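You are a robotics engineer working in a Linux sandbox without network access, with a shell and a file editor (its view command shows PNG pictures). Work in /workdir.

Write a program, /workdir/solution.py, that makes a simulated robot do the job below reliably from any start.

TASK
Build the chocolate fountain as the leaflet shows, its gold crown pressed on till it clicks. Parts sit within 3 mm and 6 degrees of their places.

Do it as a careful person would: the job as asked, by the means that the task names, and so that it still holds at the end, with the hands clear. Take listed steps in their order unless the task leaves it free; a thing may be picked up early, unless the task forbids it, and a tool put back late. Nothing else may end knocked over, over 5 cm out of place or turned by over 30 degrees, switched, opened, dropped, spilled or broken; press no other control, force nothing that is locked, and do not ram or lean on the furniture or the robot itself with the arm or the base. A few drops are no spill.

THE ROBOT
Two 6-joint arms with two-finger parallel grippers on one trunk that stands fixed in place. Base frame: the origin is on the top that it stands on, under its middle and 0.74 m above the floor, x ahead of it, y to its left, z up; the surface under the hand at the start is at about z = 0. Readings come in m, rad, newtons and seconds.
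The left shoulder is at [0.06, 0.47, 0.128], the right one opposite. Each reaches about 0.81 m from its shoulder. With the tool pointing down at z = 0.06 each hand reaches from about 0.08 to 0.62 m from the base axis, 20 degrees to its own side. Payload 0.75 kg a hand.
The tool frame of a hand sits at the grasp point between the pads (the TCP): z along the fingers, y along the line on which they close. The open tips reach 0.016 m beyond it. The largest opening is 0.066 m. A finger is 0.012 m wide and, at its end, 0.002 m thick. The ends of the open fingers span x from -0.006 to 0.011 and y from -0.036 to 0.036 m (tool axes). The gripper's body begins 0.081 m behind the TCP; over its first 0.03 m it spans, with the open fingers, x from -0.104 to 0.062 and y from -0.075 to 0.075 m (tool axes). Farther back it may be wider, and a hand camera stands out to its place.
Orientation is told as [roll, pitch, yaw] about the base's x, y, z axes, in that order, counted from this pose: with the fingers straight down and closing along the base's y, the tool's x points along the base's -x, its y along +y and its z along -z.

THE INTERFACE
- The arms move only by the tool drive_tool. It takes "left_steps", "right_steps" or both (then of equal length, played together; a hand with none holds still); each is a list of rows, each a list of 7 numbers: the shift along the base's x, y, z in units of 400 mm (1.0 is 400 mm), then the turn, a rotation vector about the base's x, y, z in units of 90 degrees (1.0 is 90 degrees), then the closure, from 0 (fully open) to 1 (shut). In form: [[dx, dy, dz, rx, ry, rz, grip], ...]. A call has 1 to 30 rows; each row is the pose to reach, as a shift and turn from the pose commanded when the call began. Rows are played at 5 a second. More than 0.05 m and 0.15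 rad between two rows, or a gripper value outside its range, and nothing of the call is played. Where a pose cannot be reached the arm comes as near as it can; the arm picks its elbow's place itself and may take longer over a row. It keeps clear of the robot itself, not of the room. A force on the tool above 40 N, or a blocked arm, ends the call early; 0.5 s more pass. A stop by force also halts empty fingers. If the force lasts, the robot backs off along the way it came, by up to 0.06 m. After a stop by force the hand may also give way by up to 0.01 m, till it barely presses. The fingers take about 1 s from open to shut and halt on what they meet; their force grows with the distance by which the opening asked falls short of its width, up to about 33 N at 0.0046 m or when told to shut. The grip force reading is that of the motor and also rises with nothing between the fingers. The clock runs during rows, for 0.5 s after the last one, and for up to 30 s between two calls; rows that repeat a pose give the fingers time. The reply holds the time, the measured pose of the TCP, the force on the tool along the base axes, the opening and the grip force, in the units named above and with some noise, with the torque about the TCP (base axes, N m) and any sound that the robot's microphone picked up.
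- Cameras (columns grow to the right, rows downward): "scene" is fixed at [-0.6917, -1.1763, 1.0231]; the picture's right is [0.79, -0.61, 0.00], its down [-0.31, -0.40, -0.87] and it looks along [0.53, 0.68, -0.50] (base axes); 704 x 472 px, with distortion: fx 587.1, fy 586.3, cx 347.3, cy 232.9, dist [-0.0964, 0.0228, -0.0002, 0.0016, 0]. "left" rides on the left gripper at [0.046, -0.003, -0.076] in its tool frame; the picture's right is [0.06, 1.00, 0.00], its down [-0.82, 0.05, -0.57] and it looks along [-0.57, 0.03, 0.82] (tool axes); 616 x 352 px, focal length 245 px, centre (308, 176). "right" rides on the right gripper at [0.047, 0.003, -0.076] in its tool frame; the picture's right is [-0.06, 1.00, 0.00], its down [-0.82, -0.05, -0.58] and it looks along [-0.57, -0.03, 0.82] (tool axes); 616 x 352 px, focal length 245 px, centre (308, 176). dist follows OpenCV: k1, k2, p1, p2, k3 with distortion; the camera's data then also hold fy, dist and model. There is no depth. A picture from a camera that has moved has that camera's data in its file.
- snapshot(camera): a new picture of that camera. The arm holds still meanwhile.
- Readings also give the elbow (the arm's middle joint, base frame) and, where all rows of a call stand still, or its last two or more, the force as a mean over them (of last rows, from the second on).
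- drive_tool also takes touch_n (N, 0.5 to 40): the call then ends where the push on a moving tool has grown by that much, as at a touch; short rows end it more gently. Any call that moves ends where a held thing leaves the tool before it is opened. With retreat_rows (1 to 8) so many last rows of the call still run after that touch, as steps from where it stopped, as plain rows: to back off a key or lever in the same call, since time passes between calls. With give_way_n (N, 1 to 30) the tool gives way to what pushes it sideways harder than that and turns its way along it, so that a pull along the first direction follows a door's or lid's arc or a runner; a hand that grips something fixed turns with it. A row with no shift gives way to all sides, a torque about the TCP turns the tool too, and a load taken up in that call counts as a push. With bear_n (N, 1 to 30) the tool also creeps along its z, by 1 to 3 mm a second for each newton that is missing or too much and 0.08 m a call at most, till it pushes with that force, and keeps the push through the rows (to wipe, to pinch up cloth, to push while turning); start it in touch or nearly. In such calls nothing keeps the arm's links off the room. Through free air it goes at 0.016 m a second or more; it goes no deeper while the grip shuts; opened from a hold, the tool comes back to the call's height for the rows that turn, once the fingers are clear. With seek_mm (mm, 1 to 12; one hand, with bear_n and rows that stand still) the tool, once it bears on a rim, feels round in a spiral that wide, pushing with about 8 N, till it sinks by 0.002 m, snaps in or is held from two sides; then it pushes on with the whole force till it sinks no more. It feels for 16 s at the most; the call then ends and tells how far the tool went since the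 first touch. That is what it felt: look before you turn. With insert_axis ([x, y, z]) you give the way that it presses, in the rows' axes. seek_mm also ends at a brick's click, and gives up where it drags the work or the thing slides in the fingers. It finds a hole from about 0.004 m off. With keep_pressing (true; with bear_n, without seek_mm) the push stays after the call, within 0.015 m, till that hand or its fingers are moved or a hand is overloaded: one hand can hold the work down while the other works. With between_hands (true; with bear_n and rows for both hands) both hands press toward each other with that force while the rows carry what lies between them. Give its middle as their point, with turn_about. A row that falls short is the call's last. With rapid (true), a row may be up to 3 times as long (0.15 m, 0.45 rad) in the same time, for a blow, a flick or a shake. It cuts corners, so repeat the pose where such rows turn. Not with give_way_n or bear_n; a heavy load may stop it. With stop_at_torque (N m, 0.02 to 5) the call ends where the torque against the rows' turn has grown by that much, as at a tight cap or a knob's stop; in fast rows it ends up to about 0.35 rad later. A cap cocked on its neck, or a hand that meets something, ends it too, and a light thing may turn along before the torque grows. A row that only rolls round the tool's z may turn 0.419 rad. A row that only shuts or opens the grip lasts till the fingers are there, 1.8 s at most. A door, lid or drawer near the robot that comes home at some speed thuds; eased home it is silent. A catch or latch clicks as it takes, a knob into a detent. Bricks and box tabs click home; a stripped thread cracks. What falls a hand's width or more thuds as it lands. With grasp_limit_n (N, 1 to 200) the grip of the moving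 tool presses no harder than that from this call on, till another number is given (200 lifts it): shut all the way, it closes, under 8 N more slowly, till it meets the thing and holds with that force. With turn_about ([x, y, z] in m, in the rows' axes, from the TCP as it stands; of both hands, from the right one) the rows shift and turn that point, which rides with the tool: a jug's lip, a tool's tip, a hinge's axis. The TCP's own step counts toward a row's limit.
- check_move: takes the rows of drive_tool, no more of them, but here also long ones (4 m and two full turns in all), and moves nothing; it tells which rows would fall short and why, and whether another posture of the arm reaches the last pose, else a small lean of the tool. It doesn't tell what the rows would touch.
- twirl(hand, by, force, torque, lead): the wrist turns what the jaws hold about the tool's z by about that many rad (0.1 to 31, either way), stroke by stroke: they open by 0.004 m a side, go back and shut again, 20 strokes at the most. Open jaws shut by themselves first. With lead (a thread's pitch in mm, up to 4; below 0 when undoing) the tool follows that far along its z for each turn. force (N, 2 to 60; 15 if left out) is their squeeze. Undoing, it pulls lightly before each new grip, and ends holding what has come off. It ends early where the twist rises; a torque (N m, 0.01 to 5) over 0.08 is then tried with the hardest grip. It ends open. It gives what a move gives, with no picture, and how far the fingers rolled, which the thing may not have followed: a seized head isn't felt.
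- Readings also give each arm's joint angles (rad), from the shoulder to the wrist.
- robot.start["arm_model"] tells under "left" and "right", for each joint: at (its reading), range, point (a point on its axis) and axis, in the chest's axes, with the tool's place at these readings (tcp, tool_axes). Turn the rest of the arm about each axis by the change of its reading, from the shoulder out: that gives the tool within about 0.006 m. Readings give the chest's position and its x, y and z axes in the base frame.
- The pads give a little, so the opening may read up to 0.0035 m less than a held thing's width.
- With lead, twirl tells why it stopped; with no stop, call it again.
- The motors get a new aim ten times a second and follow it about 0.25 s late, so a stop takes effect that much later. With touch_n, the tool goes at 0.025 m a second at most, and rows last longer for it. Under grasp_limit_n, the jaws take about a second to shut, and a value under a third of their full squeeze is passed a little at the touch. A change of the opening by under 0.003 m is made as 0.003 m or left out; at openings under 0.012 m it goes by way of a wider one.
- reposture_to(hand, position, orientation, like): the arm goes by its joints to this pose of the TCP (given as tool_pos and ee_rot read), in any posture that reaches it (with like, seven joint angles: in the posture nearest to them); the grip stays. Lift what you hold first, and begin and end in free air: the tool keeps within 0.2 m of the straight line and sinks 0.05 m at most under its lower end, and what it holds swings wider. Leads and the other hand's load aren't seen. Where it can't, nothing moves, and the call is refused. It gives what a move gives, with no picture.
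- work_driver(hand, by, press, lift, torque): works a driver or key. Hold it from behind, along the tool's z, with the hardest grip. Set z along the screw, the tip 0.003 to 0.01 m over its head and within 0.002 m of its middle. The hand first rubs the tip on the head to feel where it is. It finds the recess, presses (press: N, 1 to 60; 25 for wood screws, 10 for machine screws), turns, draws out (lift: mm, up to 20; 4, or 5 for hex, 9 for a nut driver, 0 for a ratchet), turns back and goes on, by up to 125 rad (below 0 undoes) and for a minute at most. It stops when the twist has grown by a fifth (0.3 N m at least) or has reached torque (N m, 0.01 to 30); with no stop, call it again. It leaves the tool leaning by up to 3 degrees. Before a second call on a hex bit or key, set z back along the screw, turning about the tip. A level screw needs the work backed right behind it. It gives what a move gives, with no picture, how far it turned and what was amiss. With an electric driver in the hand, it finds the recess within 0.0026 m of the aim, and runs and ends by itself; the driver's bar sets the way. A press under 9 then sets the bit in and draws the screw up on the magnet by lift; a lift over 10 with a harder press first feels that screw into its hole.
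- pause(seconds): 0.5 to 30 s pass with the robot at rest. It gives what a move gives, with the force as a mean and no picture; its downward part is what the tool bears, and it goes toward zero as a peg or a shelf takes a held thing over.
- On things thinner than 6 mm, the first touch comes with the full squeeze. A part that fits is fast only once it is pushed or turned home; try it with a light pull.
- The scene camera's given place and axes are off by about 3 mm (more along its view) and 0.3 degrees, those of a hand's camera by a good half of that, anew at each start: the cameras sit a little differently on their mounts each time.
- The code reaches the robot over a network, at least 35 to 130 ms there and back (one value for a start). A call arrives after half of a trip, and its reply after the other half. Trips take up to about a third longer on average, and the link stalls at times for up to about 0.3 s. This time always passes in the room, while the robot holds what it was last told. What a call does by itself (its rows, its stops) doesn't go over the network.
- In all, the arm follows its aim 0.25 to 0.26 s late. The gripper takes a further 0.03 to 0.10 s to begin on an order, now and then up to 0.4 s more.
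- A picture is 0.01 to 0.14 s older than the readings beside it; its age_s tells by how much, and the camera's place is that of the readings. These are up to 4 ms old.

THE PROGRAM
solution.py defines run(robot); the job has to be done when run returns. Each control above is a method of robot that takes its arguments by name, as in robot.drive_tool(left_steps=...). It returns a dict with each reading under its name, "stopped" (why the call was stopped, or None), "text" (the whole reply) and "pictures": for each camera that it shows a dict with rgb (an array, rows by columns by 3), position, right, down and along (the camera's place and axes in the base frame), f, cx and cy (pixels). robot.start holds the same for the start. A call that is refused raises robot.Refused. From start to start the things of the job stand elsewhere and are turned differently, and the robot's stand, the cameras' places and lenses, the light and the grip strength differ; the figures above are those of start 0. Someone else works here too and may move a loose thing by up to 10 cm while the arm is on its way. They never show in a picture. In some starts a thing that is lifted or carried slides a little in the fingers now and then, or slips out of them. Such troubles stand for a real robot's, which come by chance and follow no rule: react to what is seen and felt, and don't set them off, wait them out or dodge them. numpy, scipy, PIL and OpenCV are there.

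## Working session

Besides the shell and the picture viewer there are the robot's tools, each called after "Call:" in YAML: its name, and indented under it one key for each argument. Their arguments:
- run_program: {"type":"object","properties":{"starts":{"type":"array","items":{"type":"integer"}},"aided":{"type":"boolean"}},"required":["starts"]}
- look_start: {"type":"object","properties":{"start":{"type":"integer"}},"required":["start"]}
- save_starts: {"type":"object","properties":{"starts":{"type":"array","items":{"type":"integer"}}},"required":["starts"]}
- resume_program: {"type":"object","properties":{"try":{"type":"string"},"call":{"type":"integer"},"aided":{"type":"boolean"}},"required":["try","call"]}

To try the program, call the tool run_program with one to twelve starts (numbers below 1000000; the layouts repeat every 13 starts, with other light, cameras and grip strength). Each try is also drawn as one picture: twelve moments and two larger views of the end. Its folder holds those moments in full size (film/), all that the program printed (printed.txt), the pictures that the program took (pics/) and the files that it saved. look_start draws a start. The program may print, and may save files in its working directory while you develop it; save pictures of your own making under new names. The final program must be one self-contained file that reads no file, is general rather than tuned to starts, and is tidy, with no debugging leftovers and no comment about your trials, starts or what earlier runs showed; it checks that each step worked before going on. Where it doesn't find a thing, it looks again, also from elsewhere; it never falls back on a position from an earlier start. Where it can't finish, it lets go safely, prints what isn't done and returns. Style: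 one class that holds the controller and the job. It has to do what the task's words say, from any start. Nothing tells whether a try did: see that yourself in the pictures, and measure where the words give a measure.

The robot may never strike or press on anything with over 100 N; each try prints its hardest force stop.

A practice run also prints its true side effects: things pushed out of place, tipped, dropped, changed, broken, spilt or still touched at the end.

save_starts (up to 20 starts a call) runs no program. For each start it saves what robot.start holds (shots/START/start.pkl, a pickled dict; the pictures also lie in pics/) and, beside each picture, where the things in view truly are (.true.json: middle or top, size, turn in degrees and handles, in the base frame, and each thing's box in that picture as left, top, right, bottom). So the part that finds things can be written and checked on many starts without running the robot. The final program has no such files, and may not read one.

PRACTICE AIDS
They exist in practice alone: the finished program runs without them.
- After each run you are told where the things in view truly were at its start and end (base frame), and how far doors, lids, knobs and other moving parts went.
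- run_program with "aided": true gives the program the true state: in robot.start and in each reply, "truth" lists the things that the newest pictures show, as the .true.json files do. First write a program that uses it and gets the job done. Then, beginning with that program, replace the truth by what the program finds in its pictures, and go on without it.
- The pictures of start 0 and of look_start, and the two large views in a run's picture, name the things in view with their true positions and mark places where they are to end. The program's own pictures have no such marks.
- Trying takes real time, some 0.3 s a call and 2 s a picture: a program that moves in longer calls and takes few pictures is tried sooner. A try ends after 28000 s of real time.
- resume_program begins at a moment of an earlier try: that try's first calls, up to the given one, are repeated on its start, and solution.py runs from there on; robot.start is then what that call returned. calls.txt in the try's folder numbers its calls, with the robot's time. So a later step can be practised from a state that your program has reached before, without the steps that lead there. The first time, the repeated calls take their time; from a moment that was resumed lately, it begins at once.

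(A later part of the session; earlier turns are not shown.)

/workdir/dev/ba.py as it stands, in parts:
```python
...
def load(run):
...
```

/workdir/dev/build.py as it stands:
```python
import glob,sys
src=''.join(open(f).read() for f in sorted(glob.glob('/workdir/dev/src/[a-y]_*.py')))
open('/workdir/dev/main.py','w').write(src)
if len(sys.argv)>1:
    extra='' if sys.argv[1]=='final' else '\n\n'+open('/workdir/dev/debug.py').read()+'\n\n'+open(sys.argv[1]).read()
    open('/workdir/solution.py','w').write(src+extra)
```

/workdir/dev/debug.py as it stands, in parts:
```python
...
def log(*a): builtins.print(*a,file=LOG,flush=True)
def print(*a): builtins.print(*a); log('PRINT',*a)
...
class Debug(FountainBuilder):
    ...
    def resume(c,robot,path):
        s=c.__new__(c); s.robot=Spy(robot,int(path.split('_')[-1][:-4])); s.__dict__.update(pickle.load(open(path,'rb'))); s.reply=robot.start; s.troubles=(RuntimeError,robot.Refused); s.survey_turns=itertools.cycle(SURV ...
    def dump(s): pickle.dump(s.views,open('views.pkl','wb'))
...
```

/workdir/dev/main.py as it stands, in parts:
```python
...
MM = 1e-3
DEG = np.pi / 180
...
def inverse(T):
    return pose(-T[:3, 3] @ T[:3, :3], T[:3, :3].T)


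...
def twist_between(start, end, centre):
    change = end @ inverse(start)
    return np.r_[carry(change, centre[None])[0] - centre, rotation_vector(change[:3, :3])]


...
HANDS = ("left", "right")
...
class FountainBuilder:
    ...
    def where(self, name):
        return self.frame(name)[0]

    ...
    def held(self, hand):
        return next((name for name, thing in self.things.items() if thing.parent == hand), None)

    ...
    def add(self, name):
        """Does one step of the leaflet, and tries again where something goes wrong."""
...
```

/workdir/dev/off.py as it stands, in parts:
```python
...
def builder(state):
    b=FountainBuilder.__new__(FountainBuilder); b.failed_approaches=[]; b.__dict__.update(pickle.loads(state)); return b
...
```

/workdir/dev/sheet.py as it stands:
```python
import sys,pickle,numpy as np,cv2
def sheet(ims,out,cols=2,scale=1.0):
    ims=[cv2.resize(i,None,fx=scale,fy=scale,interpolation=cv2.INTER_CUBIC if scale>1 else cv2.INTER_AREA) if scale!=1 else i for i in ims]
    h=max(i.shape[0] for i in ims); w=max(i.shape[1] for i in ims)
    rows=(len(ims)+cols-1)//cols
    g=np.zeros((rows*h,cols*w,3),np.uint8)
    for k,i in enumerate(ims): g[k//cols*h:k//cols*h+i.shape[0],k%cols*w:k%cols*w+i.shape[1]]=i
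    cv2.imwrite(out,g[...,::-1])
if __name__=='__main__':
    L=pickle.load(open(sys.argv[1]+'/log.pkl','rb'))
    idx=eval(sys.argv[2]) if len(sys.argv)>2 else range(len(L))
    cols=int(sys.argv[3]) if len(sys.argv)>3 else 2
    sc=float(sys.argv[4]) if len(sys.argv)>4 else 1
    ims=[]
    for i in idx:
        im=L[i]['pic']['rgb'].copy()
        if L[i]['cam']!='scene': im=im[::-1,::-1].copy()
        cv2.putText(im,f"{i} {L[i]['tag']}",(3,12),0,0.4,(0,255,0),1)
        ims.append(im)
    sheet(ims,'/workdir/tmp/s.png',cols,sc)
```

```bash
cd /workdir; for r in 030_start113 037_start143 037_start214 039_start110 045_start158; do echo == $r; grep -vE " fit " runs/$r/log.txt | grep -B4 -m1 -E "left the tool|has slipped" | cut -c1-140; done; cat runs/032_start203/printed.txt runs/036_start214/printed.txt
```

```text
== 030_start113
  drive 120 left cmd [-0. -0. -6.] [0. 0. 0.] got [ 1.7 -1.9 -0.5] [-0.7 -0.4  0.1] gap 30.1 F [ 0.9 -0.9  1.8]  | h 32.3 aside -0.52 1.45 t
  OBS 122 | h 32.0 aside -0.37 1.38 turn [0.4 0.2]
   ! 123 drive_tool None ['the left tool went since the first touch: [0.0035, -0.005, -0.0038]']
  drive 123 left cmd [0. 0. 0.]  got [  4.2  -4.2 -36.3] [-1.6 -0.5  0.4] gap 27.3 F [-2.9  2.8  4.1] {'bear_n': 5, 'seek_mm': 3, 'insert_ax
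PRINT Trouble with the basin: the basin has slipped
== 037_start143
  drive 322 right cmd [-2.3  0.9 -1. ] [ 0. -0. -0.] got [-2.6  0.6 -0.4] [-0.1  0.  -0. ] gap 66.0 F [10.9  5.9 -5. ]  
  drive 323 right cmd [0. 0. 0.] [0. 0. 0.] got [-1.   0.3 -0.2] [ 0.2 -0.1 -0.3] gap 53.0 F [3.5 1.6 0.1]  
  drive 325 right cmd [ 0.   0.  59.9] [0. 0. 0.] got [-0.5  0.7 56.9] [-0.3  0.6  0.3] gap 53.0 F [-0.7  0.2 -8.6]  
MARK picked large tier call 326 t=346.2
PRINT Trouble with the large tier: the large tier has slipped
== 037_start214
   MOVED 330 fountain basin [0.39, -0.049, 0.097] [0.421, -0.025, 0.088] 0
   MOVED 330 auger [0.371, -0.015, 0.177] [0.312, 0.157, 0.073] 54
   MOVED 330 fountain base [0.393, -0.056, 0.067] [0.421, -0.024, 0.058] 0
   MOVED 330 fountain leaflet [0.594, 0.055, 0.133] [0.607, 0.057, 0.133] 0
   ! 330 reposture_to stopped (left hand): the held thing left the tool; the commanded pose is now the measured one ['heard: thud', 'stops s
== 039_start110
  drive 246 left cmd [0. 0. 0.] [0. 0. 0.] got [ 0.1 -0.1 -0.7] [-0.2  0.   0.1] gap 25.1 F [ 4.5 -1.5  7.4]  
  drive 248 left cmd [-0.   0.  61.2] [0. 0. 0.] got [-6.   2.3 45.2] [ 0.8  2.2 -0.7] gap 25.1 F [-1.2  1.3 -7.5]  
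  drive 249 left cmd [ 6.  -2.3 16. ] [-0.8 -2.2  0.7] got [ 6.  -2.1 15.3] [-0.4 -2.2  0.7] gap 25.1 F [ 0.6 -1.5 -6.4]  
MARK picked auger call 250 t=327.3
   ! 252 reposture_to stopped (left hand): the held thing left the tool; the commanded pose is now the measured one ['heard: thud', 'stopped
== 045_start158
  drive 302 right cmd [ 4.9 -6.1 -8.5] [-0.  0.  0.] got [ 4.1 -7.1 -9.2] [ 0.  -0.  -0.1] gap 66.0 F [-0.4  4.4  6. ]  
  drive 303 right cmd [ 2.9 -1.9 -2.7] [-0.  0.  0.] got [ 3.  -1.9 -2.7] [ 0. -0. -0.] gap 66.0 F [0.1 3.2 6.4]  
  drive 304 right cmd [ 1.2 -1.7 -2.2] [-0.  0.  0.] got [ 1.3 -1.6 -2.7] [ 0.  -0.1  0. ] gap 66.0 F [-0.6  2.6  5.7]  
  drive 305 right cmd [0. 0. 0.] [0. 0. 0.] got [ 0.3 -0.4  0.3] [-0.2  0.1  0.2] gap 53.3 F [-1.1  3.5 10.8]  
   ! 307 drive_tool stopped in row 10 (right hand): the held thing left the tool; the commanded pose is now the measured one ['stopped in ro
Trouble with the large tier: the large tier has slipped
Trouble with the large tier: the large tier has slipped
The fountain is built and its crown has clicked.
Trouble with the crown: the crown has slipped
The fountain is built and its crown has clicked.
```

```bash
cd /workdir; cat > tmp/sl.py <<'E'
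import sys; sys.path.insert(0,'dev')
from off import *
for d in sorted(glob.glob(f'runs/{sys.argv[1]}_start*')):
    V=pickle.load(open(d+'/views.pkl','rb')); last={}
    for r in V:
        b=builder(r['state'])
        for h in HANDS:
            n=b.held(h)
            if not n: last.pop(h,None); continue
            T=inverse(b.where(h))@b.where(n)
            if h in last and last[h][0]==n:
                tw=twist_between(last[h][1],T,np.zeros(3))
                if np.linalg.norm(tw[:3])>3*MM or abs(tw[4])>5*DEG: print(d[5:],r['n'],n,(tw[:3]*1e3).round(),(tw[3:]/DEG).round())
            last[h]=n,T
E
python3 dev/build.py; python3 tmp/sl.py 045; python3 tmp/sl.py 044;  python3 tmp/sl.py 037; grep MARK runs/037_start214/log.txt
```

```text
045_start140 386 large tier [ 3.  0. -1.] [-0. -1. -0.]
045_start140 419 large tier [ 4. -0.  2.] [-0. -2. -0.]
045_start140 538 small tier [4. 0. 3.] [ 0. -3.  0.]
045_start140 609 crown [ 0. -0.  0.] [-0. -5.  0.]
045_start157 102 basin [ 3. -0.  3.] [0. 0. 0.]
045_start157 103 basin [-3.  0. -3.] [ 0. -0.  0.]
045_start157 669 guide [ 3. -0.  6.] [ -0. -14.   0.]
045_start157 670 guide [-4.  0. -7.] [ 0. 11. -0.]
045_start158 93 basin [2. 0. 4.] [ 0. -1. -0.]
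045_start158 423 medium tier [ 2. -0.  2.] [-0. -3.  0.]
045_start161 220 column [11. -0.  6.] [0. 4. 0.]
045_start214 162 auger [ 3. -0. -3.] [ 1. -2.  0.]
045_start214 223 column [ 4. -0. -2.] [-0. -3. -0.]
045_start214 424 medium tier [ 3. -0.  2.] [ 1. -1. -0.]
044_start150 271 auger [-0. -7.  3.] [-54.   1.   1.]
044_start150 623 medium tier [ 5.  1. -1.] [ 1. -3. -2.]
044_start151 589 medium tier [ 5.  0. -0.] [ 0. -1. -1.]
044_start152 271 auger [0. 3. 1.] [ 26.   0. -16.]
044_start152 273 auger [ 0. -3. -0.] [-19.   0.  10.]
044_start152 275 auger [1. 3. 1.] [ 21.  -0. -12.]
044_start153 99 basin [ 3. -0.  3.] [-0.  0.  0.]
044_start153 100 basin [-3.  0. -3.] [ 0. -0. -0.]
044_start153 103 basin [ 3. -0.  3.] [-0.  0.  0.]
044_start153 104 basin [-3.  0. -3.] [ 0. -0. -0.]
044_start153 106 basin [ 3. -0.  3.] [-0.  0.  0.]
044_start153 107 basin [-3.  0. -3.] [ 0. -0. -0.]
044_start153 109 basin [ 2. -0.  3.] [-0.  0. -0.]
044_start153 110 basin [-3.  0. -3.] [ 0. -0.  0.]
044_start153 449 medium tier [-1. -3. -1.] [-10.  -1.   0.]
044_start153 630 small tier [ 5. -2. -4.] [ 1. -5.  1.]
044_start154 852 small tier [-2. -0. 10.] [ 5.  1. -2.]
044_start154 856 small tier [ 1. -4. -9.] [-11.  -2.   1.]
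037_start214 225 column [-21.   1.  -0.] [-2. -1. -1.]
MARK explored call 64 t=58.0
MARK picked basin call 86 t=112.0
MARK added basin call 130 t=150.2
MARK picked auger call 155 t=183.0
MARK added auger call 195 t=214.6
```

```bash
cd /workdir; awk '/drive 21[3-9] /{p=1} /drive 23[0-9] /{exit} p' runs/045_start161/log.txt | cut -c1-150; awk '/drive 220 /{p=1} /drive 23[0-9] /{exit} p' runs/037_start214/log.txt | cut -c1-150 | head -20
```

```text
  drive 213 right cmd [ 0.  0. 60.] [0. 0. 0.] got [-0.1 -0.3 29.3] [-2.5  1.1 -0. ] gap 45.0 F [-0.9  1.3 -9.1]  
  drive 214 right cmd [ 0.1  0.3 30.7] [ 2.5 -1.1  0. ] got [ 1.6  2.4 32.2] [ 2.3 -1.2 -0. ] gap 44.4 F [ 0.6  0.9 -9. ]  
    fit 215 right column+0 n0 sc 0.71 sur 39.1 [-0.2 -1.1 -2.4] [-2.3  0.8 -0.7]
    fit 215 right column+0 n0 sc 0.86 sur 2.1 [ 0.1 -1.1 -2.4] [-2.4 -0.6 -0.6]
MARK picked column call 215 t=299.0
    fit 218 right column+0 n0 sc 0.14 sur 35.8 [-0.3  1.1 -0.9] [ 3.8  0.2 -0.2]
    fit 218 right column+0 n0 sc 0.45 sur 11.4 [  0.1 -10.5  -3.8] [ 6.5 -1.   0.5]
    fit 218 right column+0 n0 sc 0.14 sur 35.8 [-0.3  1.1 -0.9] [ 3.8  0.2 -0.2]
    fit 218 right column+0 n0 sc 0.45 sur 11.4 [  0.1 -10.5  -3.8] [ 6.5 -1.   0.5]
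    fit 218 right column+0 n0 sc 0.77 sur 1.5 [-0.  -2.4 -2. ] [ 4.4 -0.6 -0. ]
    fit 218 right column+0 n0 sc 0.77 sur 2.0 [ 0.6  5.5 -2.1] [ 4.4 -1.1 -0.1]
    fit 218 right column+0 n0 sc 0.22 sur 8.7 [ 1.  12.5  6.3] [ 6.1 -1.1  0.7]
    fit 218 right column+0 n0 sc 0.43 sur 22.0 [  0.2 -10.3 -10.6] [ 5.3 -4.2  0.4]
    fit 218 right column+0 n0 sc 0.48 sur 15.5 [ -0.2  -2.3 -10.6] [5.4 1.1 0.5]
    fit 218 right column+0 n0 sc 0.10 sur 53.4 [-0.7  2.  -5.9] [28.5 -0.5  0. ]
    fit 218 right column+0 n0 sc 0.70 sur 17.4 [-0.4 -1.3 -3.2] [18.4 -0.6 -0.3]
    fit 218 right column+0 n0 sc 0.75 sur 8.1 [ -0.5 -11.2  -3. ] [-9.5  0.8  0.3]
    fit 218 right column+0 n0 sc 0.16 sur 5.8 [ -0.5  -4.3 -10. ] [ 4.2 -0.1 -0.2]
    fit 220 right column+0 n0 sc 0.80 sur 0.1 [ 0. -0.  0.] [-0.   0.1  0.1]
    fit 220 right column+0 n0 sc 0.81 sur 0.1 [-0. -0.  0.] [-0.   0.4  0.1]
    fit 223 right column+0 n0 sc 0.82 sur 0.1 [ 0.1 -0.  -0. ] [ 0.  -0.4  0. ]
    fit 223 right column+0 n0 sc 0.82 sur 0.0 [ 0. -0.  0.] [ 0.  -0.1  0. ]
    fit 224 left base+0 n0 sc 0.46 sur 4.5 [ 1.3 -0.7 -0.3] [0.2 0.  0.1]
    fit 224 left auger+0 n0 sc 0.40 sur 1.7 [ 0.3 -0.5  0.9] [ 0.7 -0.2  0. ]
    fit 224 left column+0 n0 sc 0.63 sur 1.0 [ 0.5 -0.1  1.2] [ 0.1  0.1 -0. ]
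  OBS 224 | h 193.0 aside -1.41 -0.93 turn [ 1.5 -1. ]
  drive 225 right cmd [ -2.9  -3.3 -13.7] [ 1.5 -1.   0. ] got [ -3.1  -3.9 -13.7] [ 1.5 -1.  -0.1] gap 44.1 F [12.3 12.3  4.3]  | h 179.0 aside 0.10 
  drive 226 right cmd [ 0.1  0.5 -9.9] [ 0. -0.  0.] got [-0.1  0.1 -9.7] [-0.   0.1  0.1] gap 44.1 F [12.6 10.5  5.7]  | h 169.3 aside 0.25 0.53 turn
    fit 227 right column+0 n0 sc 0.79 sur 0.1 [-0.  0. -0.] [0.  0.3 0. ]
    fit 227 right column+0 n0 sc 0.79 sur 0.0 [-0. -0. -0.] [0.  0.1 0. ]
    fit 228 left base+0 n0 sc 0.43 sur 18.4 [-1.1  1.4  0. ] [-0.2  0.1 -0. ]
    fit 228 left auger+0 n0 sc 0.42 sur 6.7 [-0.6  0.2  0.3] [1.  0.6 0.1]
    fit 228 left column+0 n0 sc 0.60 sur 0.6 [-0.3  0.3  0.1] [ 0.  -0.   0.2]
  OBS 228 | h 169.4 aside 0.34 0.53 turn [ 0.  -0.1]
  drive 229 right cmd [ 0.3  0.5 -7. ] [ 0. -0.  0.] got [ 0.4 -0.1 -7.2] [-0. -0. -0.] gap 44.1 F [13.1 11.9  4.9]  | h 162.2 aside -0.08 0.64 turn [
  drive 220 right cmd [0. 0. 0.] [0. 0. 0.] got [-0.3  0.2  0. ] [0.1 0.2 0.1] gap 65.9 F [ 1.3  1.3 -1.1]  
    fit 221 left column+0 n0 sc 0.17 sur 7.6 [-0.3 -0.6  1.3] [1.  0.3 0.4]
    fit 221 left column+0 n0 sc 0.18 sur 11.4 [  0.8 -16.4   4.1] [-2.  -0.2  0. ]
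    fit 221 left column+0 n0 sc 0.17 sur 7.6 [-0.3 -0.6  1.3] [1.  0.3 0.4]
    fit 221 left column+0 n0 sc 0.50 sur 6.4 [-1.4 17.2 12.1] [-0.8  3.   0.3]
    fit 225 left column+0 n0 sc 0.35 sur 41.6 [-0.  -0.7 -2.9] [-2.5 -0.8  0.4]
    fit 225 left column+0 n0 sc 0.53 sur 2.3 [-0.2 -0.7 -3. ] [-2.7 -0.1  0.6]
    fit 228 left column+0 n0 sc 0.53 sur 0.1 [ 0. -0. -0.] [-0.  -0.2  0. ]
    fit 228 left column+0 n0 sc 0.52 sur 2.5 [-0.5 -0.  -0. ] [-0.1  2.2  0.4]
    fit 229 right base+0 n0 sc 0.65 sur 2.1 [-1.   0.5 -0.3] [ 0.1  0.  -0.1]
    fit 229 right auger+0 n0 sc 0.60 sur 1.0 [-0.1 -0.1  0.6] [ 0.6  1.1 -0. ]
    fit 229 right column+0 n0 sc 0.10 sur 0.2 [-0.1 -0.5 -0.5] [0.1 0.  0.1]
  OBS 229 | h 214.9 aside 0.55 -4.42 turn [1.6 2.5]
```

```bash
cd /workdir; cat > tmp/rr.py <<'E'
def run(robot):
    s=Debug.resume(robot,'/workdir/runs/037_start214/state_195.pkl')
    try: s.add('column')
    except Exception: log(traceback.format_exc()[-300:])
    s.dump()
E
python3 dev/build.py tmp/rr.py
```

```text
(no output)
```

Call:
resume_program:
  try: "037_start214"
  call: 195
  aided: true

```text
start 214: the program ran to its end; ended at 318 s after 104 calls; force stops 0; side effects: none; picture: runs/047_start214/film.png
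truly, at the start (base frame, m): fountain basin middle [0.169, 0.098, 0.018], turned -79.0 degrees; auger middle [0.205, 0.294, 0.093], turned -123.0 degrees; fountain column middle [0.383, 0.339, 0.078], turned -41.0 degrees; large fountain tier middle [0.095, -0.179, 0.017], turned 82.0 degrees; medium fountain tier middle [0.41, -0.536, 0.016], turned 57.0 degrees; small fountain tier middle [0.449, -0.268, 0.014], turned 173.0 degrees; auger guide middle [0.236, -0.332, 0.017], turned 177.0 degrees; fountain crown middle [0.5, -0.39, 0.013], turned 6.0 degrees; rose bush middle [0.33, 0.51, 0.033], turned -90.0 degrees; podium middle [0.405, 0.51, 0.023], turned -90.0 degrees; rose bush middle [0.265, 0.51, 0.033], turned -90.0 degrees; yellow racehorse middle [0.41, 0.615, 0.038], turned -90.0 degrees; red racehorse middle [0.36, 0.615, 0.038], turned -90.0 degrees; parts holder middle [0.338, 0.57, 0.009], turned -90.0 degrees; finish banner middle [0.51, 0.57, 0.013], turned -90.0 degrees; fountain base middle [0.375, -0.1, 0.058], turned -90.0 degrees
truly, at the end (base frame, m): fountain basin middle [0.375, -0.099, 0.088], turned -114.0 degrees; auger middle [0.375, -0.1, 0.175], turned -90.0 degrees; fountain column middle [0.375, -0.099, 0.152], turned -142.0 degrees; large fountain tier middle [0.095, -0.179, 0.017], turned 82.0 degrees; medium fountain tier middle [0.41, -0.536, 0.016], turned 57.0 degrees; small fountain tier middle [0.449, -0.268, 0.014], turned 173.0 degrees; auger guide middle [0.236, -0.332, 0.017], turned 177.0 degrees; fountain crown middle [0.5, -0.39, 0.013], turned 6.0 degrees; fountain base middle [0.375, -0.1, 0.058], turned -90.0 degrees; fountain leaflet middle [0.594, 0.055, 0.133], turned -93.0 degrees; auger holder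 middle [0.2, 0.296, 0.017], turned -123.0 degrees
Trouble with the column: the column has slipped
```

```bash
cd /workdir && python3 dev/build.py final && python3 dev/lint.py; wc -l solution.py; sed -n 1,420p solution.py
```

```text
undefined set()
unused top {'run'}
unknown attr set() unused {'__init__', 'build'}
long [] lines 1781
1781 solution.py
"""Builds the chocolate fountain: basin, auger, column, three tiers, crown and guide go onto the base.

One Kalman filter holds the arms' unknown errors and the poses of all things. It is fed by fitting
the things' outlines to the hand cameras' pictures. One hand carries a part while the other watches.
Lengths are in metres, except in the tables of shapes and grips, which are in millimetres.
"""
import itertools
from contextlib import contextmanager
from types import SimpleNamespace as Record

import cv2
import numpy as np
from scipy.spatial import ConvexHull, cKDTree
from scipy.spatial.transform import Rotation

MM = 1e-3
DEG = np.pi / 180
UP = np.array([0.0, 0.0, 1.0])
FINGERS_DOWN = np.diag([-1.0, 1.0, -1.0])


# ---------------------------------------------------------------- poses (4 x 4, also in batches)

def about(axis, angle):
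    """Rotation about the x (0), y (1) or z (2) axis."""
    angle = np.asarray(angle, float)
    i, j = (axis + 1) % 3, (axis + 2) % 3
    R = np.zeros(angle.shape + (3, 3))
    R[..., axis, axis] = 1
    R[..., i, i] = R[..., j, j] = np.cos(angle)
    R[..., j, i] = np.sin(angle)
    R[..., i, j] = -R[..., j, i]
    return R


def rotation(vector):
    return cv2.Rodrigues(np.array(vector, float))[0]


def rotation_vector(R):
    return Rotation.from_matrix(R).as_rotvec()


def attitude(yaw, tilt):
    """Tool axes with level jaws and the fingers leaning from the vertical by tilt, toward yaw."""
    return about(2, yaw) @ about(1, -np.asarray(tilt)) @ FINGERS_DOWN


def pose(place, R=np.eye(3)):
    place = np.asarray(place, float)
    T = np.zeros(np.broadcast_shapes(place.shape[:-1], R.shape[:-2]) + (4, 4))
    T[..., :3, :3], T[..., :3, 3], T[..., 3, 3] = R, place, 1
    return T


def inverse(T):
    return pose(-T[:3, 3] @ T[:3, :3], T[:3, :3].T)


def carry(T, points):
    return points @ np.swapaxes(T[..., :3, :3], -1, -2) + T[..., None, :3, 3]


def shifted(T, step):
    return pose(T[..., :3, 3] + step, T[..., :3, :3])


def backed(T, distance):
    """Tool poses drawn back along the fingers."""
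    return shifted(T, -distance * T[..., :3, 2])


def motion(twist, centre):
    """The pose change that shifts by twist[:3] and turns by twist[3:] about centre."""
    R = rotation(twist[3:])
    return pose(centre + twist[:3] - R @ centre, R)


def twist_between(start, end, centre):
    change = end @ inverse(start)
    return np.r_[carry(change, centre[None])[0] - centre, rotation_vector(change[:3, :3])]


def twist_basis(centre, axes=np.eye(3)):
    """Columns: the twists about the origin of unit shifts along, and turns about, axes at centre."""
    return np.block([[axes, np.cross(centre, axes.T).T], [np.zeros((3, 3)), axes]])


def tilt_of(T):
    return np.arccos(np.clip(T[2, 2], -1, 1))


def overturned(T):
    return tilt_of(T) > 30 * DEG


def axis_change(before, after):
    """The least pose change that takes one z axis, with its origin, to another."""
    return motion(np.r_[after[:3, 3] - before[:3, 3], np.cross(before[:3, 2], after[:3, 2])], before[:3, 3])


def yaw_of(vector):
    return np.arctan2(vector[..., 1], vector[..., 0])


def wrap(angle, period=2 * np.pi):
    return (angle + period / 2) % period - period / 2


def unit(vectors):
    return vectors / (np.linalg.norm(vectors, axis=-1, keepdims=True) + 1e-12)


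# ---------------------------------------------------------------- the arms

HANDS = ("left", "right")
OTHER = {"left": "right", "right": "left"}
SIDE = {"left": 1, "right": -1}
SHOULDER = {hand: np.array([0.06, 0.47 * SIDE[hand], 0.128]) for hand in HANDS}
UPPER_ARM, FOREARM, WRIST_TO_TOOL = np.array([0.0595, 0.0, 0.3]), 0.3, 0.1998
JOINT_LOW = np.array([-3.054, -1.815, 0.035, -3.054, -1.833, -3.054])
JOINT_HIGH = np.array([3.054, 1.222, 3.107, 3.054, 2.199, 3.054])
LINK_WEIGHTS = (7.8, 7.8, 8.8)
OPENING = 0.066


def chain(hand, q):
    """The tool's pose, and each joint's origin and axis, at the joint angles q."""
    sense = -SIDE[hand]
    turret = about(2, sense * q[..., 0])
    upper = turret @ about(1, q[..., 1])
    fore = upper @ about(1, q[..., 2])
    fork = fore @ about(2, sense * q[..., 3])
    tool = fork @ about(1, q[..., 4]) @ about(2, sense * q[..., 5])
    elbow = SHOULDER[hand] + upper @ UPPER_ARM
    wrist = elbow + FOREARM * fore[..., 2]
    shoulder = np.broadcast_to(SHOULDER[hand], elbow.shape)
    origins = np.stack([shoulder, shoulder, elbow, wrist, wrist, wrist], -2)
    axes = np.stack([sense * turret[..., 2], turret[..., 1], turret[..., 1],
                     sense * fore[..., 2], fork[..., 1], sense * tool[..., 2]], -2)
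    return pose(wrist + WRIST_TO_TOOL * tool[..., 2], tool), origins, axes


def joint_angles(hand, T):
    """Joint angles for tool poses, the wrist always bent to the same side; NaN out of reach."""
    sense, R = -SIDE[hand], T[..., :3, :3]
    wrist = T[..., :3, 3] - WRIST_TO_TOOL * R[..., 2] - SHOULDER[hand]
    upper, crank = np.linalg.norm(UPPER_ARM), np.arctan2(UPPER_ARM[0], UPPER_ARM[2])
    cosine = ((wrist ** 2).sum(-1) - upper ** 2 - FOREARM ** 2) / (2 * upper * FOREARM)
    fold = np.arccos(np.where(np.abs(cosine) < 1, cosine, np.nan))
    heading = np.arctan2(wrist[..., 1], wrist[..., 0])
    lean = (np.arctan2(np.hypot(wrist[..., 0], wrist[..., 1]), wrist[..., 2])
            - np.arctan2(FOREARM * np.sin(fold), upper + FOREARM * cosine) - crank)
    M = np.swapaxes(about(2, heading) @ about(1, lean + fold + crank), -1, -2) @ R
    return np.stack([sense * heading, lean, fold + crank,
                     sense * np.arctan2(M[..., 1, 2], M[..., 0, 2]), np.arccos(np.clip(M[..., 2, 2], -1, 1)),
                     sense * np.arctan2(M[..., 2, 1], -M[..., 2, 0])], -1)


def gravity_torques(hand, q):
    """Torque on joints 1 to 4 from the arm's own weight, and from one newton in the jaws."""
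    tool, origins, axes = chain(hand, q)

    def lever(point):
        return (np.cross(point - origins, -UP) * axes).sum(1)[1:5]

    centres = (origins[1:3].mean(0), origins[2:4].mean(0), tool[:3, 3] - 0.11 * tool[:3, 2])
    borne = ([1, 0, 0, 0], [1, 1, 0, 0], [1, 1, 1, 1])
    own = sum(weight * lever(centre) * by for weight, centre, by in zip(LINK_WEIGHTS, centres, borne))
    return own, lever(tool[:3, 3])


def half_spaces(corners):
    return np.unique(ConvexHull(corners).equations.round(6), axis=0)


def hand_hulls(gap):
    """Convex pieces of a hand, as corners in the tool's frame."""
    tip = [(x, y, 14) for x in (-3, 10) for y in (0, 2)] + [
        (-11, 0, -50), (-26, 27, -50), (23, 0, -50), (23, 27, -50)]
    knee = [(x, y, z) for x, z in ((-11, -50), (30, -51), (15, -66), (17, -81), (-17, -81)) for y in (0, 26)]
    fingers = [(np.array(piece) * MM + [0, gap / 2, 0]) * [1, side, 1]
               for piece in (tip, knee) for side in (1, -1)]
    boxes = (((-30, 30), (-75, 75), (-115, -81)), ((-104, 64), (-28, 28), (-140, -81)),
             ((-40, 40), (-40, 40), (-230, -115)))
    return fingers + [np.array(list(itertools.product(*box))) * MM for box in boxes]


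def finger_balls(gap):
    """Rows of x, y, z and radius in the tool's frame."""
    balls = []
    for t in np.linspace(0, 1, 7):
        radius = 2 + 12 * t
        for x, side in itertools.product((-2 - 10 * t, 9 + 7 * t), (1, -1)):
            balls.append((x, side * (gap / 2 / MM + radius), 13 - 75 * t, radius))
    return np.array(balls) * MM


PALM_BALLS = MM * np.array(
    [(x, y, -96, 15) for x in (-15, 0, 15) for y in np.linspace(-60, 60, 7)]
    + [(x, y, -98, 17) for x in np.linspace(-87, 45, 8) for y in (-14, 14)]
    + [(46, 0, -78, 16), (-78, 0, -125, 28), (-40, 0, -125, 30), (35, 0, -120, 27)]
    + [(0, 0, z, 42) for z in (-130, -165, -200)])


def arm_balls(hand, q, gap):
    """The fingers, the palm, the forearm and the upper arm, each as balls in the arm's frame."""
    tool, origins, _ = chain(hand, q)
    share = np.linspace(0, 1, 7)[:, None]

    def with_radius(centres, radius):
        return np.concatenate([centres, np.broadcast_to(radius, centres.shape[:-1])[..., None]], -1)

    def link(a, b):
        return with_radius(origins[..., a:a + 1, :] * (1 - share) + origins[..., b:b + 1, :] * share, 0.04)

    fingers, palm = (with_radius(carry(tool, b[:, :3]), b[:, 3]) for b in (finger_balls(gap), PALM_BALLS))
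    return fingers, palm, link(2, 3), link(1, 2)


def ball_gap(a, b):
    """The least distance between each set of balls in a and the balls b."""
    gaps = [cKDTree(b[b[:, 3] == radius, :3]).query(a[..., :3])[0] - radius for radius in np.unique(b[:, 3])]
    return (np.min(gaps, axis=0) - a[..., 3]).min(-1)


# ---------------------------------------------------------------- the things

SHARP, ROUND, UNSEEN = 1, 0, -1
FIELD_REACH = 120


def turned(profile, tint=None, probes=(), helix=None, solid=None, clarity=1.0):
    """A turned thing. profile: radius, height and kind of edge, counter-clockwise round its section.

    probes are rings that show the colour tint; solid is the section that hides and blocks, if other;
    clarity tells how well its edges show.
    """
    rows = np.array(profile + profile[:1], float)
    section = rows[:, :2] if solid is None else np.array(solid + solid[:1], float)
    r, z = rows[:, 0] * MM, rows[:, 1] * MM
    normals = unit(np.c_[np.diff(z), -np.diff(r)])
    radius, height = section.max(0)
    field = np.ones((int(height) + 2 * FIELD_REACH, int(radius) + FIELD_REACH), np.uint8)
    cv2.fillPoly(field, [np.round(section + [0, FIELD_REACH]).astype(np.int32)], 0)
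    return Record(r=r, z=z, kind=rows[:, 2], normals=normals, section=section * MM, radius=radius * MM,
                  height=height * MM, tint=tint, probes=np.array(probes) * MM, helix=helix, clarity=clarity,
                  field=cv2.distanceTransform(field, cv2.DIST_L2, cv2.DIST_MASK_PRECISE) * MM)


def tier(radius, height, bore):
    collar, shoulder = bore + 3, height - 11
    dome = [(radius + (collar - radius) * t,
             0.6 + (shoulder - 0.6) * t * (1 + (1 - t) * (1.35 + 0.95 * (1 - 2 * t))), ROUND)
            for t in (0, 0.08, 0.18, 0.3, 0.45, 0.6, 0.8)]
    return turned([(radius - 2, 0, UNSEEN), (radius, 0, SHARP)] + dome + [
        (collar, shoulder, SHARP), (collar, height, SHARP), (bore, height, SHARP), (bore, height - 13.4, SHARP),
        (collar, height - 13.5, UNSEEN), (0.75 * radius, 0.55 * shoulder, UNSEEN)])


SHAPES = {
    "base": turned([(0, 0.5, UNSEEN), (77.8, 0.5, SHARP), (77.9, 12, ROUND), (76.4, 35, ROUND), (72.4, 63.4, ROUND),
                    (69.2, 69.4, ROUND), (62.3, 70, SHARP), (7.9, 70, SHARP), (7.9, 100.4, ROUND),
                    (6.5, 102, UNSEEN), (4.5, 102, UNSEEN), (4.5, 115, UNSEEN), (0, 115, UNSEEN)],
                   "red", [(68, 69)]),
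    "basin": turned([(8.2, 0, UNSEEN), (68.7, 0, SHARP), (89, 31.8, ROUND), (90.9, 32.8, SHARP), (90.9, 35, SHARP),
                     (85.3, 35, SHARP), (69, 6.2, SHARP), (65, 4, UNSEEN), (15.5, 4, SHARP),
                     (15.5, 28.3, ROUND), (13.8, 30, SHARP), (8.2, 30, SHARP)]),
    "holder": turned([(0, 0, UNSEEN), (35.8, 0, SHARP), (35.8, 7.6, SHARP), (8, 7.7, UNSEEN), (8, 20, UNSEEN),
                      (0, 20, UNSEEN)], "dark", [(27, 7.6)]),
    "auger": turned([(0, 0, UNSEEN), (13.6, 0, SHARP), (13.6, 17.5, SHARP), (6.9, 17.6, UNSEEN), (6.9, 120, SHARP),
                     (3, 120, ROUND), (3, 142, ROUND), (1.5, 145, ROUND), (0, 145, UNSEEN)],
                    helix=(13.5 * MM, 14 * MM, 6.75, (115 * MM, 117 * MM)), clarity=0.7,
                    solid=[(0, 0), (13.5, 0), (13.5, 117), (7, 117), (7, 120), (3, 120), (3, 145), (0, 145)]),
    "column": turned([(15.8, 0, UNSEEN), (26.45, 0, SHARP), (26.45, 58, SHARP), (23.95, 58, SHARP),
                      (23.95, 93, SHARP), (21.45, 93, SHARP), (21.45, 125, SHARP), (18.95, 125, SHARP),
                      (18.95, 155, SHARP), (15.8, 155, SHARP)]),
    "large tier": tier(67.4, 34, 24.4),
    "medium tier": tier(54.6, 31, 21.9),
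    "small tier": tier(42.7, 28, 19.4),
    "crown": turned([(19.5, 0, UNSEEN), (23, 0, SHARP), (23, 16, ROUND), (29, 26, SHARP), (26, 26, SHARP),
                     (20, 16, ROUND), (20, 15, SHARP), (16, 15, SHARP), (16, 10, SHARP), (19.5, 10, UNSEEN)],
                    "gold", [(24, 23)], clarity=0.75),
    "guide": turned([(3.4, 0, UNSEEN), (13.8, 0, SHARP), (13.8, 7.8, UNSEEN), (18.5, 7.8, SHARP),
                     (18.5, 10.8, SHARP), (10, 10.8, ROUND), (10, 34, SHARP), (3.4, 34, SHARP)],
                    "dark", [(14, 10.8), (6, 34)], clarity=0.8),
}
LABEL_RADIUS, LABEL_HEIGHTS, LABEL_SPAN = 76.4 * MM, (31 * MM, 36 * MM, 41 * MM), 60
LEAFLET_FACE = np.array([(-96, -210, 0), (-96, 210, 0), (39, 210, 265), (39, -210, 265)]) * MM
LEAFLET_SIDES = np.roll(LEAFLET_FACE, -1, 0) - LEAFLET_FACE
LEAFLET_BORDER = (LEAFLET_FACE + LEAFLET_SIDES * np.linspace(0.02, 0.98, 16)[:, None, None]).reshape(-1, 3)
LEAFLET_HULL = half_spaces(np.vstack([LEAFLET_FACE, LEAFLET_FACE[:2] * [-1, 1, 1]]))
MAST_FOOT = turned([(0, 0, UNSEEN), (55, 0, UNSEEN), (55, 600, UNSEEN), (0, 600, UNSEEN)])
ARM_FOOT = turned([(0, 0, UNSEEN), (105, 0, UNSEEN), (105, 25, UNSEEN), (70, 25, UNSEEN), (70, 150, UNSEEN),
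                   (0, 150, UNSEEN)])
FIXTURES = [(MAST_FOOT, pose([0, 0, 0]))] + [(ARM_FOOT, pose(SHOULDER[hand] * [1, 1, 0])) for hand in HANDS]


def distance_to(shape, T, points):
    """Distance of points from a turned thing at T, cut off at about FIELD_REACH."""
    local = (points - T[:3, 3]) @ T[:3, :3] / MM
    rows, columns = shape.field.shape
    row = np.clip(local[..., 2] + FIELD_REACH + 0.5, 0, rows - 1).astype(int)
    column = np.minimum(np.hypot(local[..., 0], local[..., 1]) + 0.5, columns - 1).astype(int)
    return shape.field[row, column]


def ring(radius, height, angles):
    return np.c_[radius * np.cos(angles), radius * np.sin(angles), np.broadcast_to(height, angles.shape)]


def underside(shape, T):
    """The height of the lowest point of a turned thing at T."""
    return T[2, 3] + (shape.section @ [-np.hypot(T[2, 0], T[2, 1]), T[2, 2]]).min()


def resting(shape, tilt):
    """The pose of a turned thing that rests on the table at a tilt, its middle over the origin."""
    T = pose(np.zeros(3), about(1, tilt))
    return shifted(T, [-T[0, 2] * shape.height / 2, 0, -underside(shape, T)])


def surface_balls(shape):
    """Small balls that cover a turned thing."""
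    corners, angles = shape.section, np.arange(12) * np.pi / 6
    stops = [a + (b - a) * t for a, b in zip(corners, corners[1:])
             for t in np.arange(0, 1, 0.03 / np.linalg.norm(b - a))]
    points = np.vstack([ring(r, z, angles) for r, z in stops])
    return np.c_[points, np.full(len(points), 0.04 * shape.radius)]


def hidden_by_turned(section, points, eye, skin=0.25 * MM, start=1.2 * MM):
    """Which points a turned solid hides from the eye; both are given in its frame."""
    ray = eye - points
    length = np.linalg.norm(ray, axis=1, keepdims=True)
    (x, y, z), (dx, dy, dz) = points.T[..., None], (ray / length).T[..., None]
    step = np.diff(section, axis=0)
    inward = skin * unit(np.c_[-step[:, 1], step[:, 0]])
    (r0, z0), (r1, z1) = (section[:-1] + inward).T, (section[1:] + inward).T
    flat = np.abs(z1 - z0) < 1e-6
    with np.errstate(all="ignore"):
        t = (z0 - z) / dz
        r = np.hypot(x + t * dx, y + t * dy)
        hit = flat & (t > start) & (t < length) & (np.abs(r - (r0 + r1) / 2) < np.abs(r1 - r0) / 2 - skin)
        slope = (r1 - r0) / (z1 - z0)
        here = r0 + slope * (z - z0)
        a, b = dx * dx + dy * dy - (slope * dz) ** 2, x * dx + y * dy - here * slope * dz
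        root = np.sqrt(b * b - a * (x * x + y * y - here * here))
        for t in ((root - b) / a, (-root - b) / a):
            hit |= ~flat & (t > start) & (t < length) & ((z + t * dz - z0) * (z + t * dz - z1) < 0)
    return hit.any(1)


def hidden_by_hull(planes, points):
    """Which points a convex solid hides from an eye at the origin."""
    along = points @ planes[:, :3].T
    with np.errstate(all="ignore"):
        t = -planes[:, 3] / along
    return np.where(along < 0, t, 0).max(1).clip(0) < np.where(along > 0, t, 1).min(1).clip(None, 1)


def outline(shape, eye, spacing):
    """Points and tangents of the edges that a turned thing shows to the eye, all in its frame."""
    r, z, (nr, nz) = shape.r, shape.z, shape.normals.T
    away, bearing = np.hypot(eye[0], eye[1]), np.arctan2(eye[1], eye[0])
    points, tangents = [], []
    for i in range(len(nr)):
        if r[i] > 0 and shape.kind[i] != UNSEEN:
            angles = np.linspace(0, 2 * np.pi, max(12, int(2 * np.pi * r[i] / spacing)), endpoint=False)
            before, after = (nr[j] * (away * np.cos(angles - bearing) - r[i]) + nz[j] * (eye[2] - z[i]) > 0
                             for j in (i - 1, i))
            angles = angles[before | after if shape.kind[i] == SHARP else before ^ after]
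            points.append(ring(r[i], z[i], angles))
            tangents.append(ring(1, 0, angles + np.pi / 2))
        if nr[i] > 0.05 and max(shape.kind[i:i + 2]) != UNSEEN:
            cosine = (nr[i] * r[i] - nz[i] * (eye[2] - z[i])) / (nr[i] * away + 1e-12)
            if abs(cosine) < 1:
                count = max(1, int(np.hypot(r[i + 1] - r[i], z[i + 1] - z[i]) / spacing))
                t = np.tile((np.arange(count) + 0.5) / count, 2)
                angles = bearing + np.repeat([1, -1], count) * np.arccos(cosine)
                points.append(ring(r[i] + (r[i + 1] - r[i]) * t, z[i] + (z[i + 1] - z[i]) * t, angles))
                tangents.append(ring(-nz[i], nr[i], angles))
    if shape.helix:
        radius, pitch, turns, tops = shape.helix
        angles = -np.arange(0, 2 * np.pi * turns, spacing / radius)
        angles = angles[away * np.cos(angles - bearing) > radius]
        for top in tops:
            points.append(ring(radius, top + pitch * angles / (2 * np.pi), angles))
            tangents.append(unit(ring(radius, pitch / (2 * np.pi), angles + np.pi / 2)))
    points, tangents = np.vstack(points), np.vstack(tangents)
    seen = ~hidden_by_turned(np.c_[r, z], points, eye)
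    return points[seen], tangents[seen]


# ---------------------------------------------------------------- pictures (all in the camera's frame)

EDGE_NOISE = 0.6
SLANT_STEP = 5 * DEG


def develop(picture):
    """A picture with its lens and a map of its edges' directions, as doubled angles."""
    image = cv2.GaussianBlur(picture["rgb"].astype(np.float32), (0, 0), 0.6)
    gx, gy = (cv2.Sobel(image, cv2.CV_32F, *order) / 8 for order in ((1, 0), (0, 1)))
    xx, yy, xy = (gx * gx).mean(2), (gy * gy).mean(2), (gx * gy).mean(2)
    directions = np.dstack([xx - yy, 2 * xy]) / (xx + yy + 25)[..., None]
    return Record(image=image, directions=directions, f=picture["f"], size=np.array(image.shape[1::-1]),
                  centre=np.array([picture["cx"], picture["cy"]]) - 0.5)


def project(view, points):
    return points[..., :2] / np.maximum(points[..., 2:], 1e-3) * view.f + view.centre


def in_picture(view, points, border=4):
    pixels = project(view, points)
    return (points[..., 2] > 0.015) & ((pixels > border) & (pixels < view.size - 1 - border)).all(-1)


def edge_normals(points, tangents):
```

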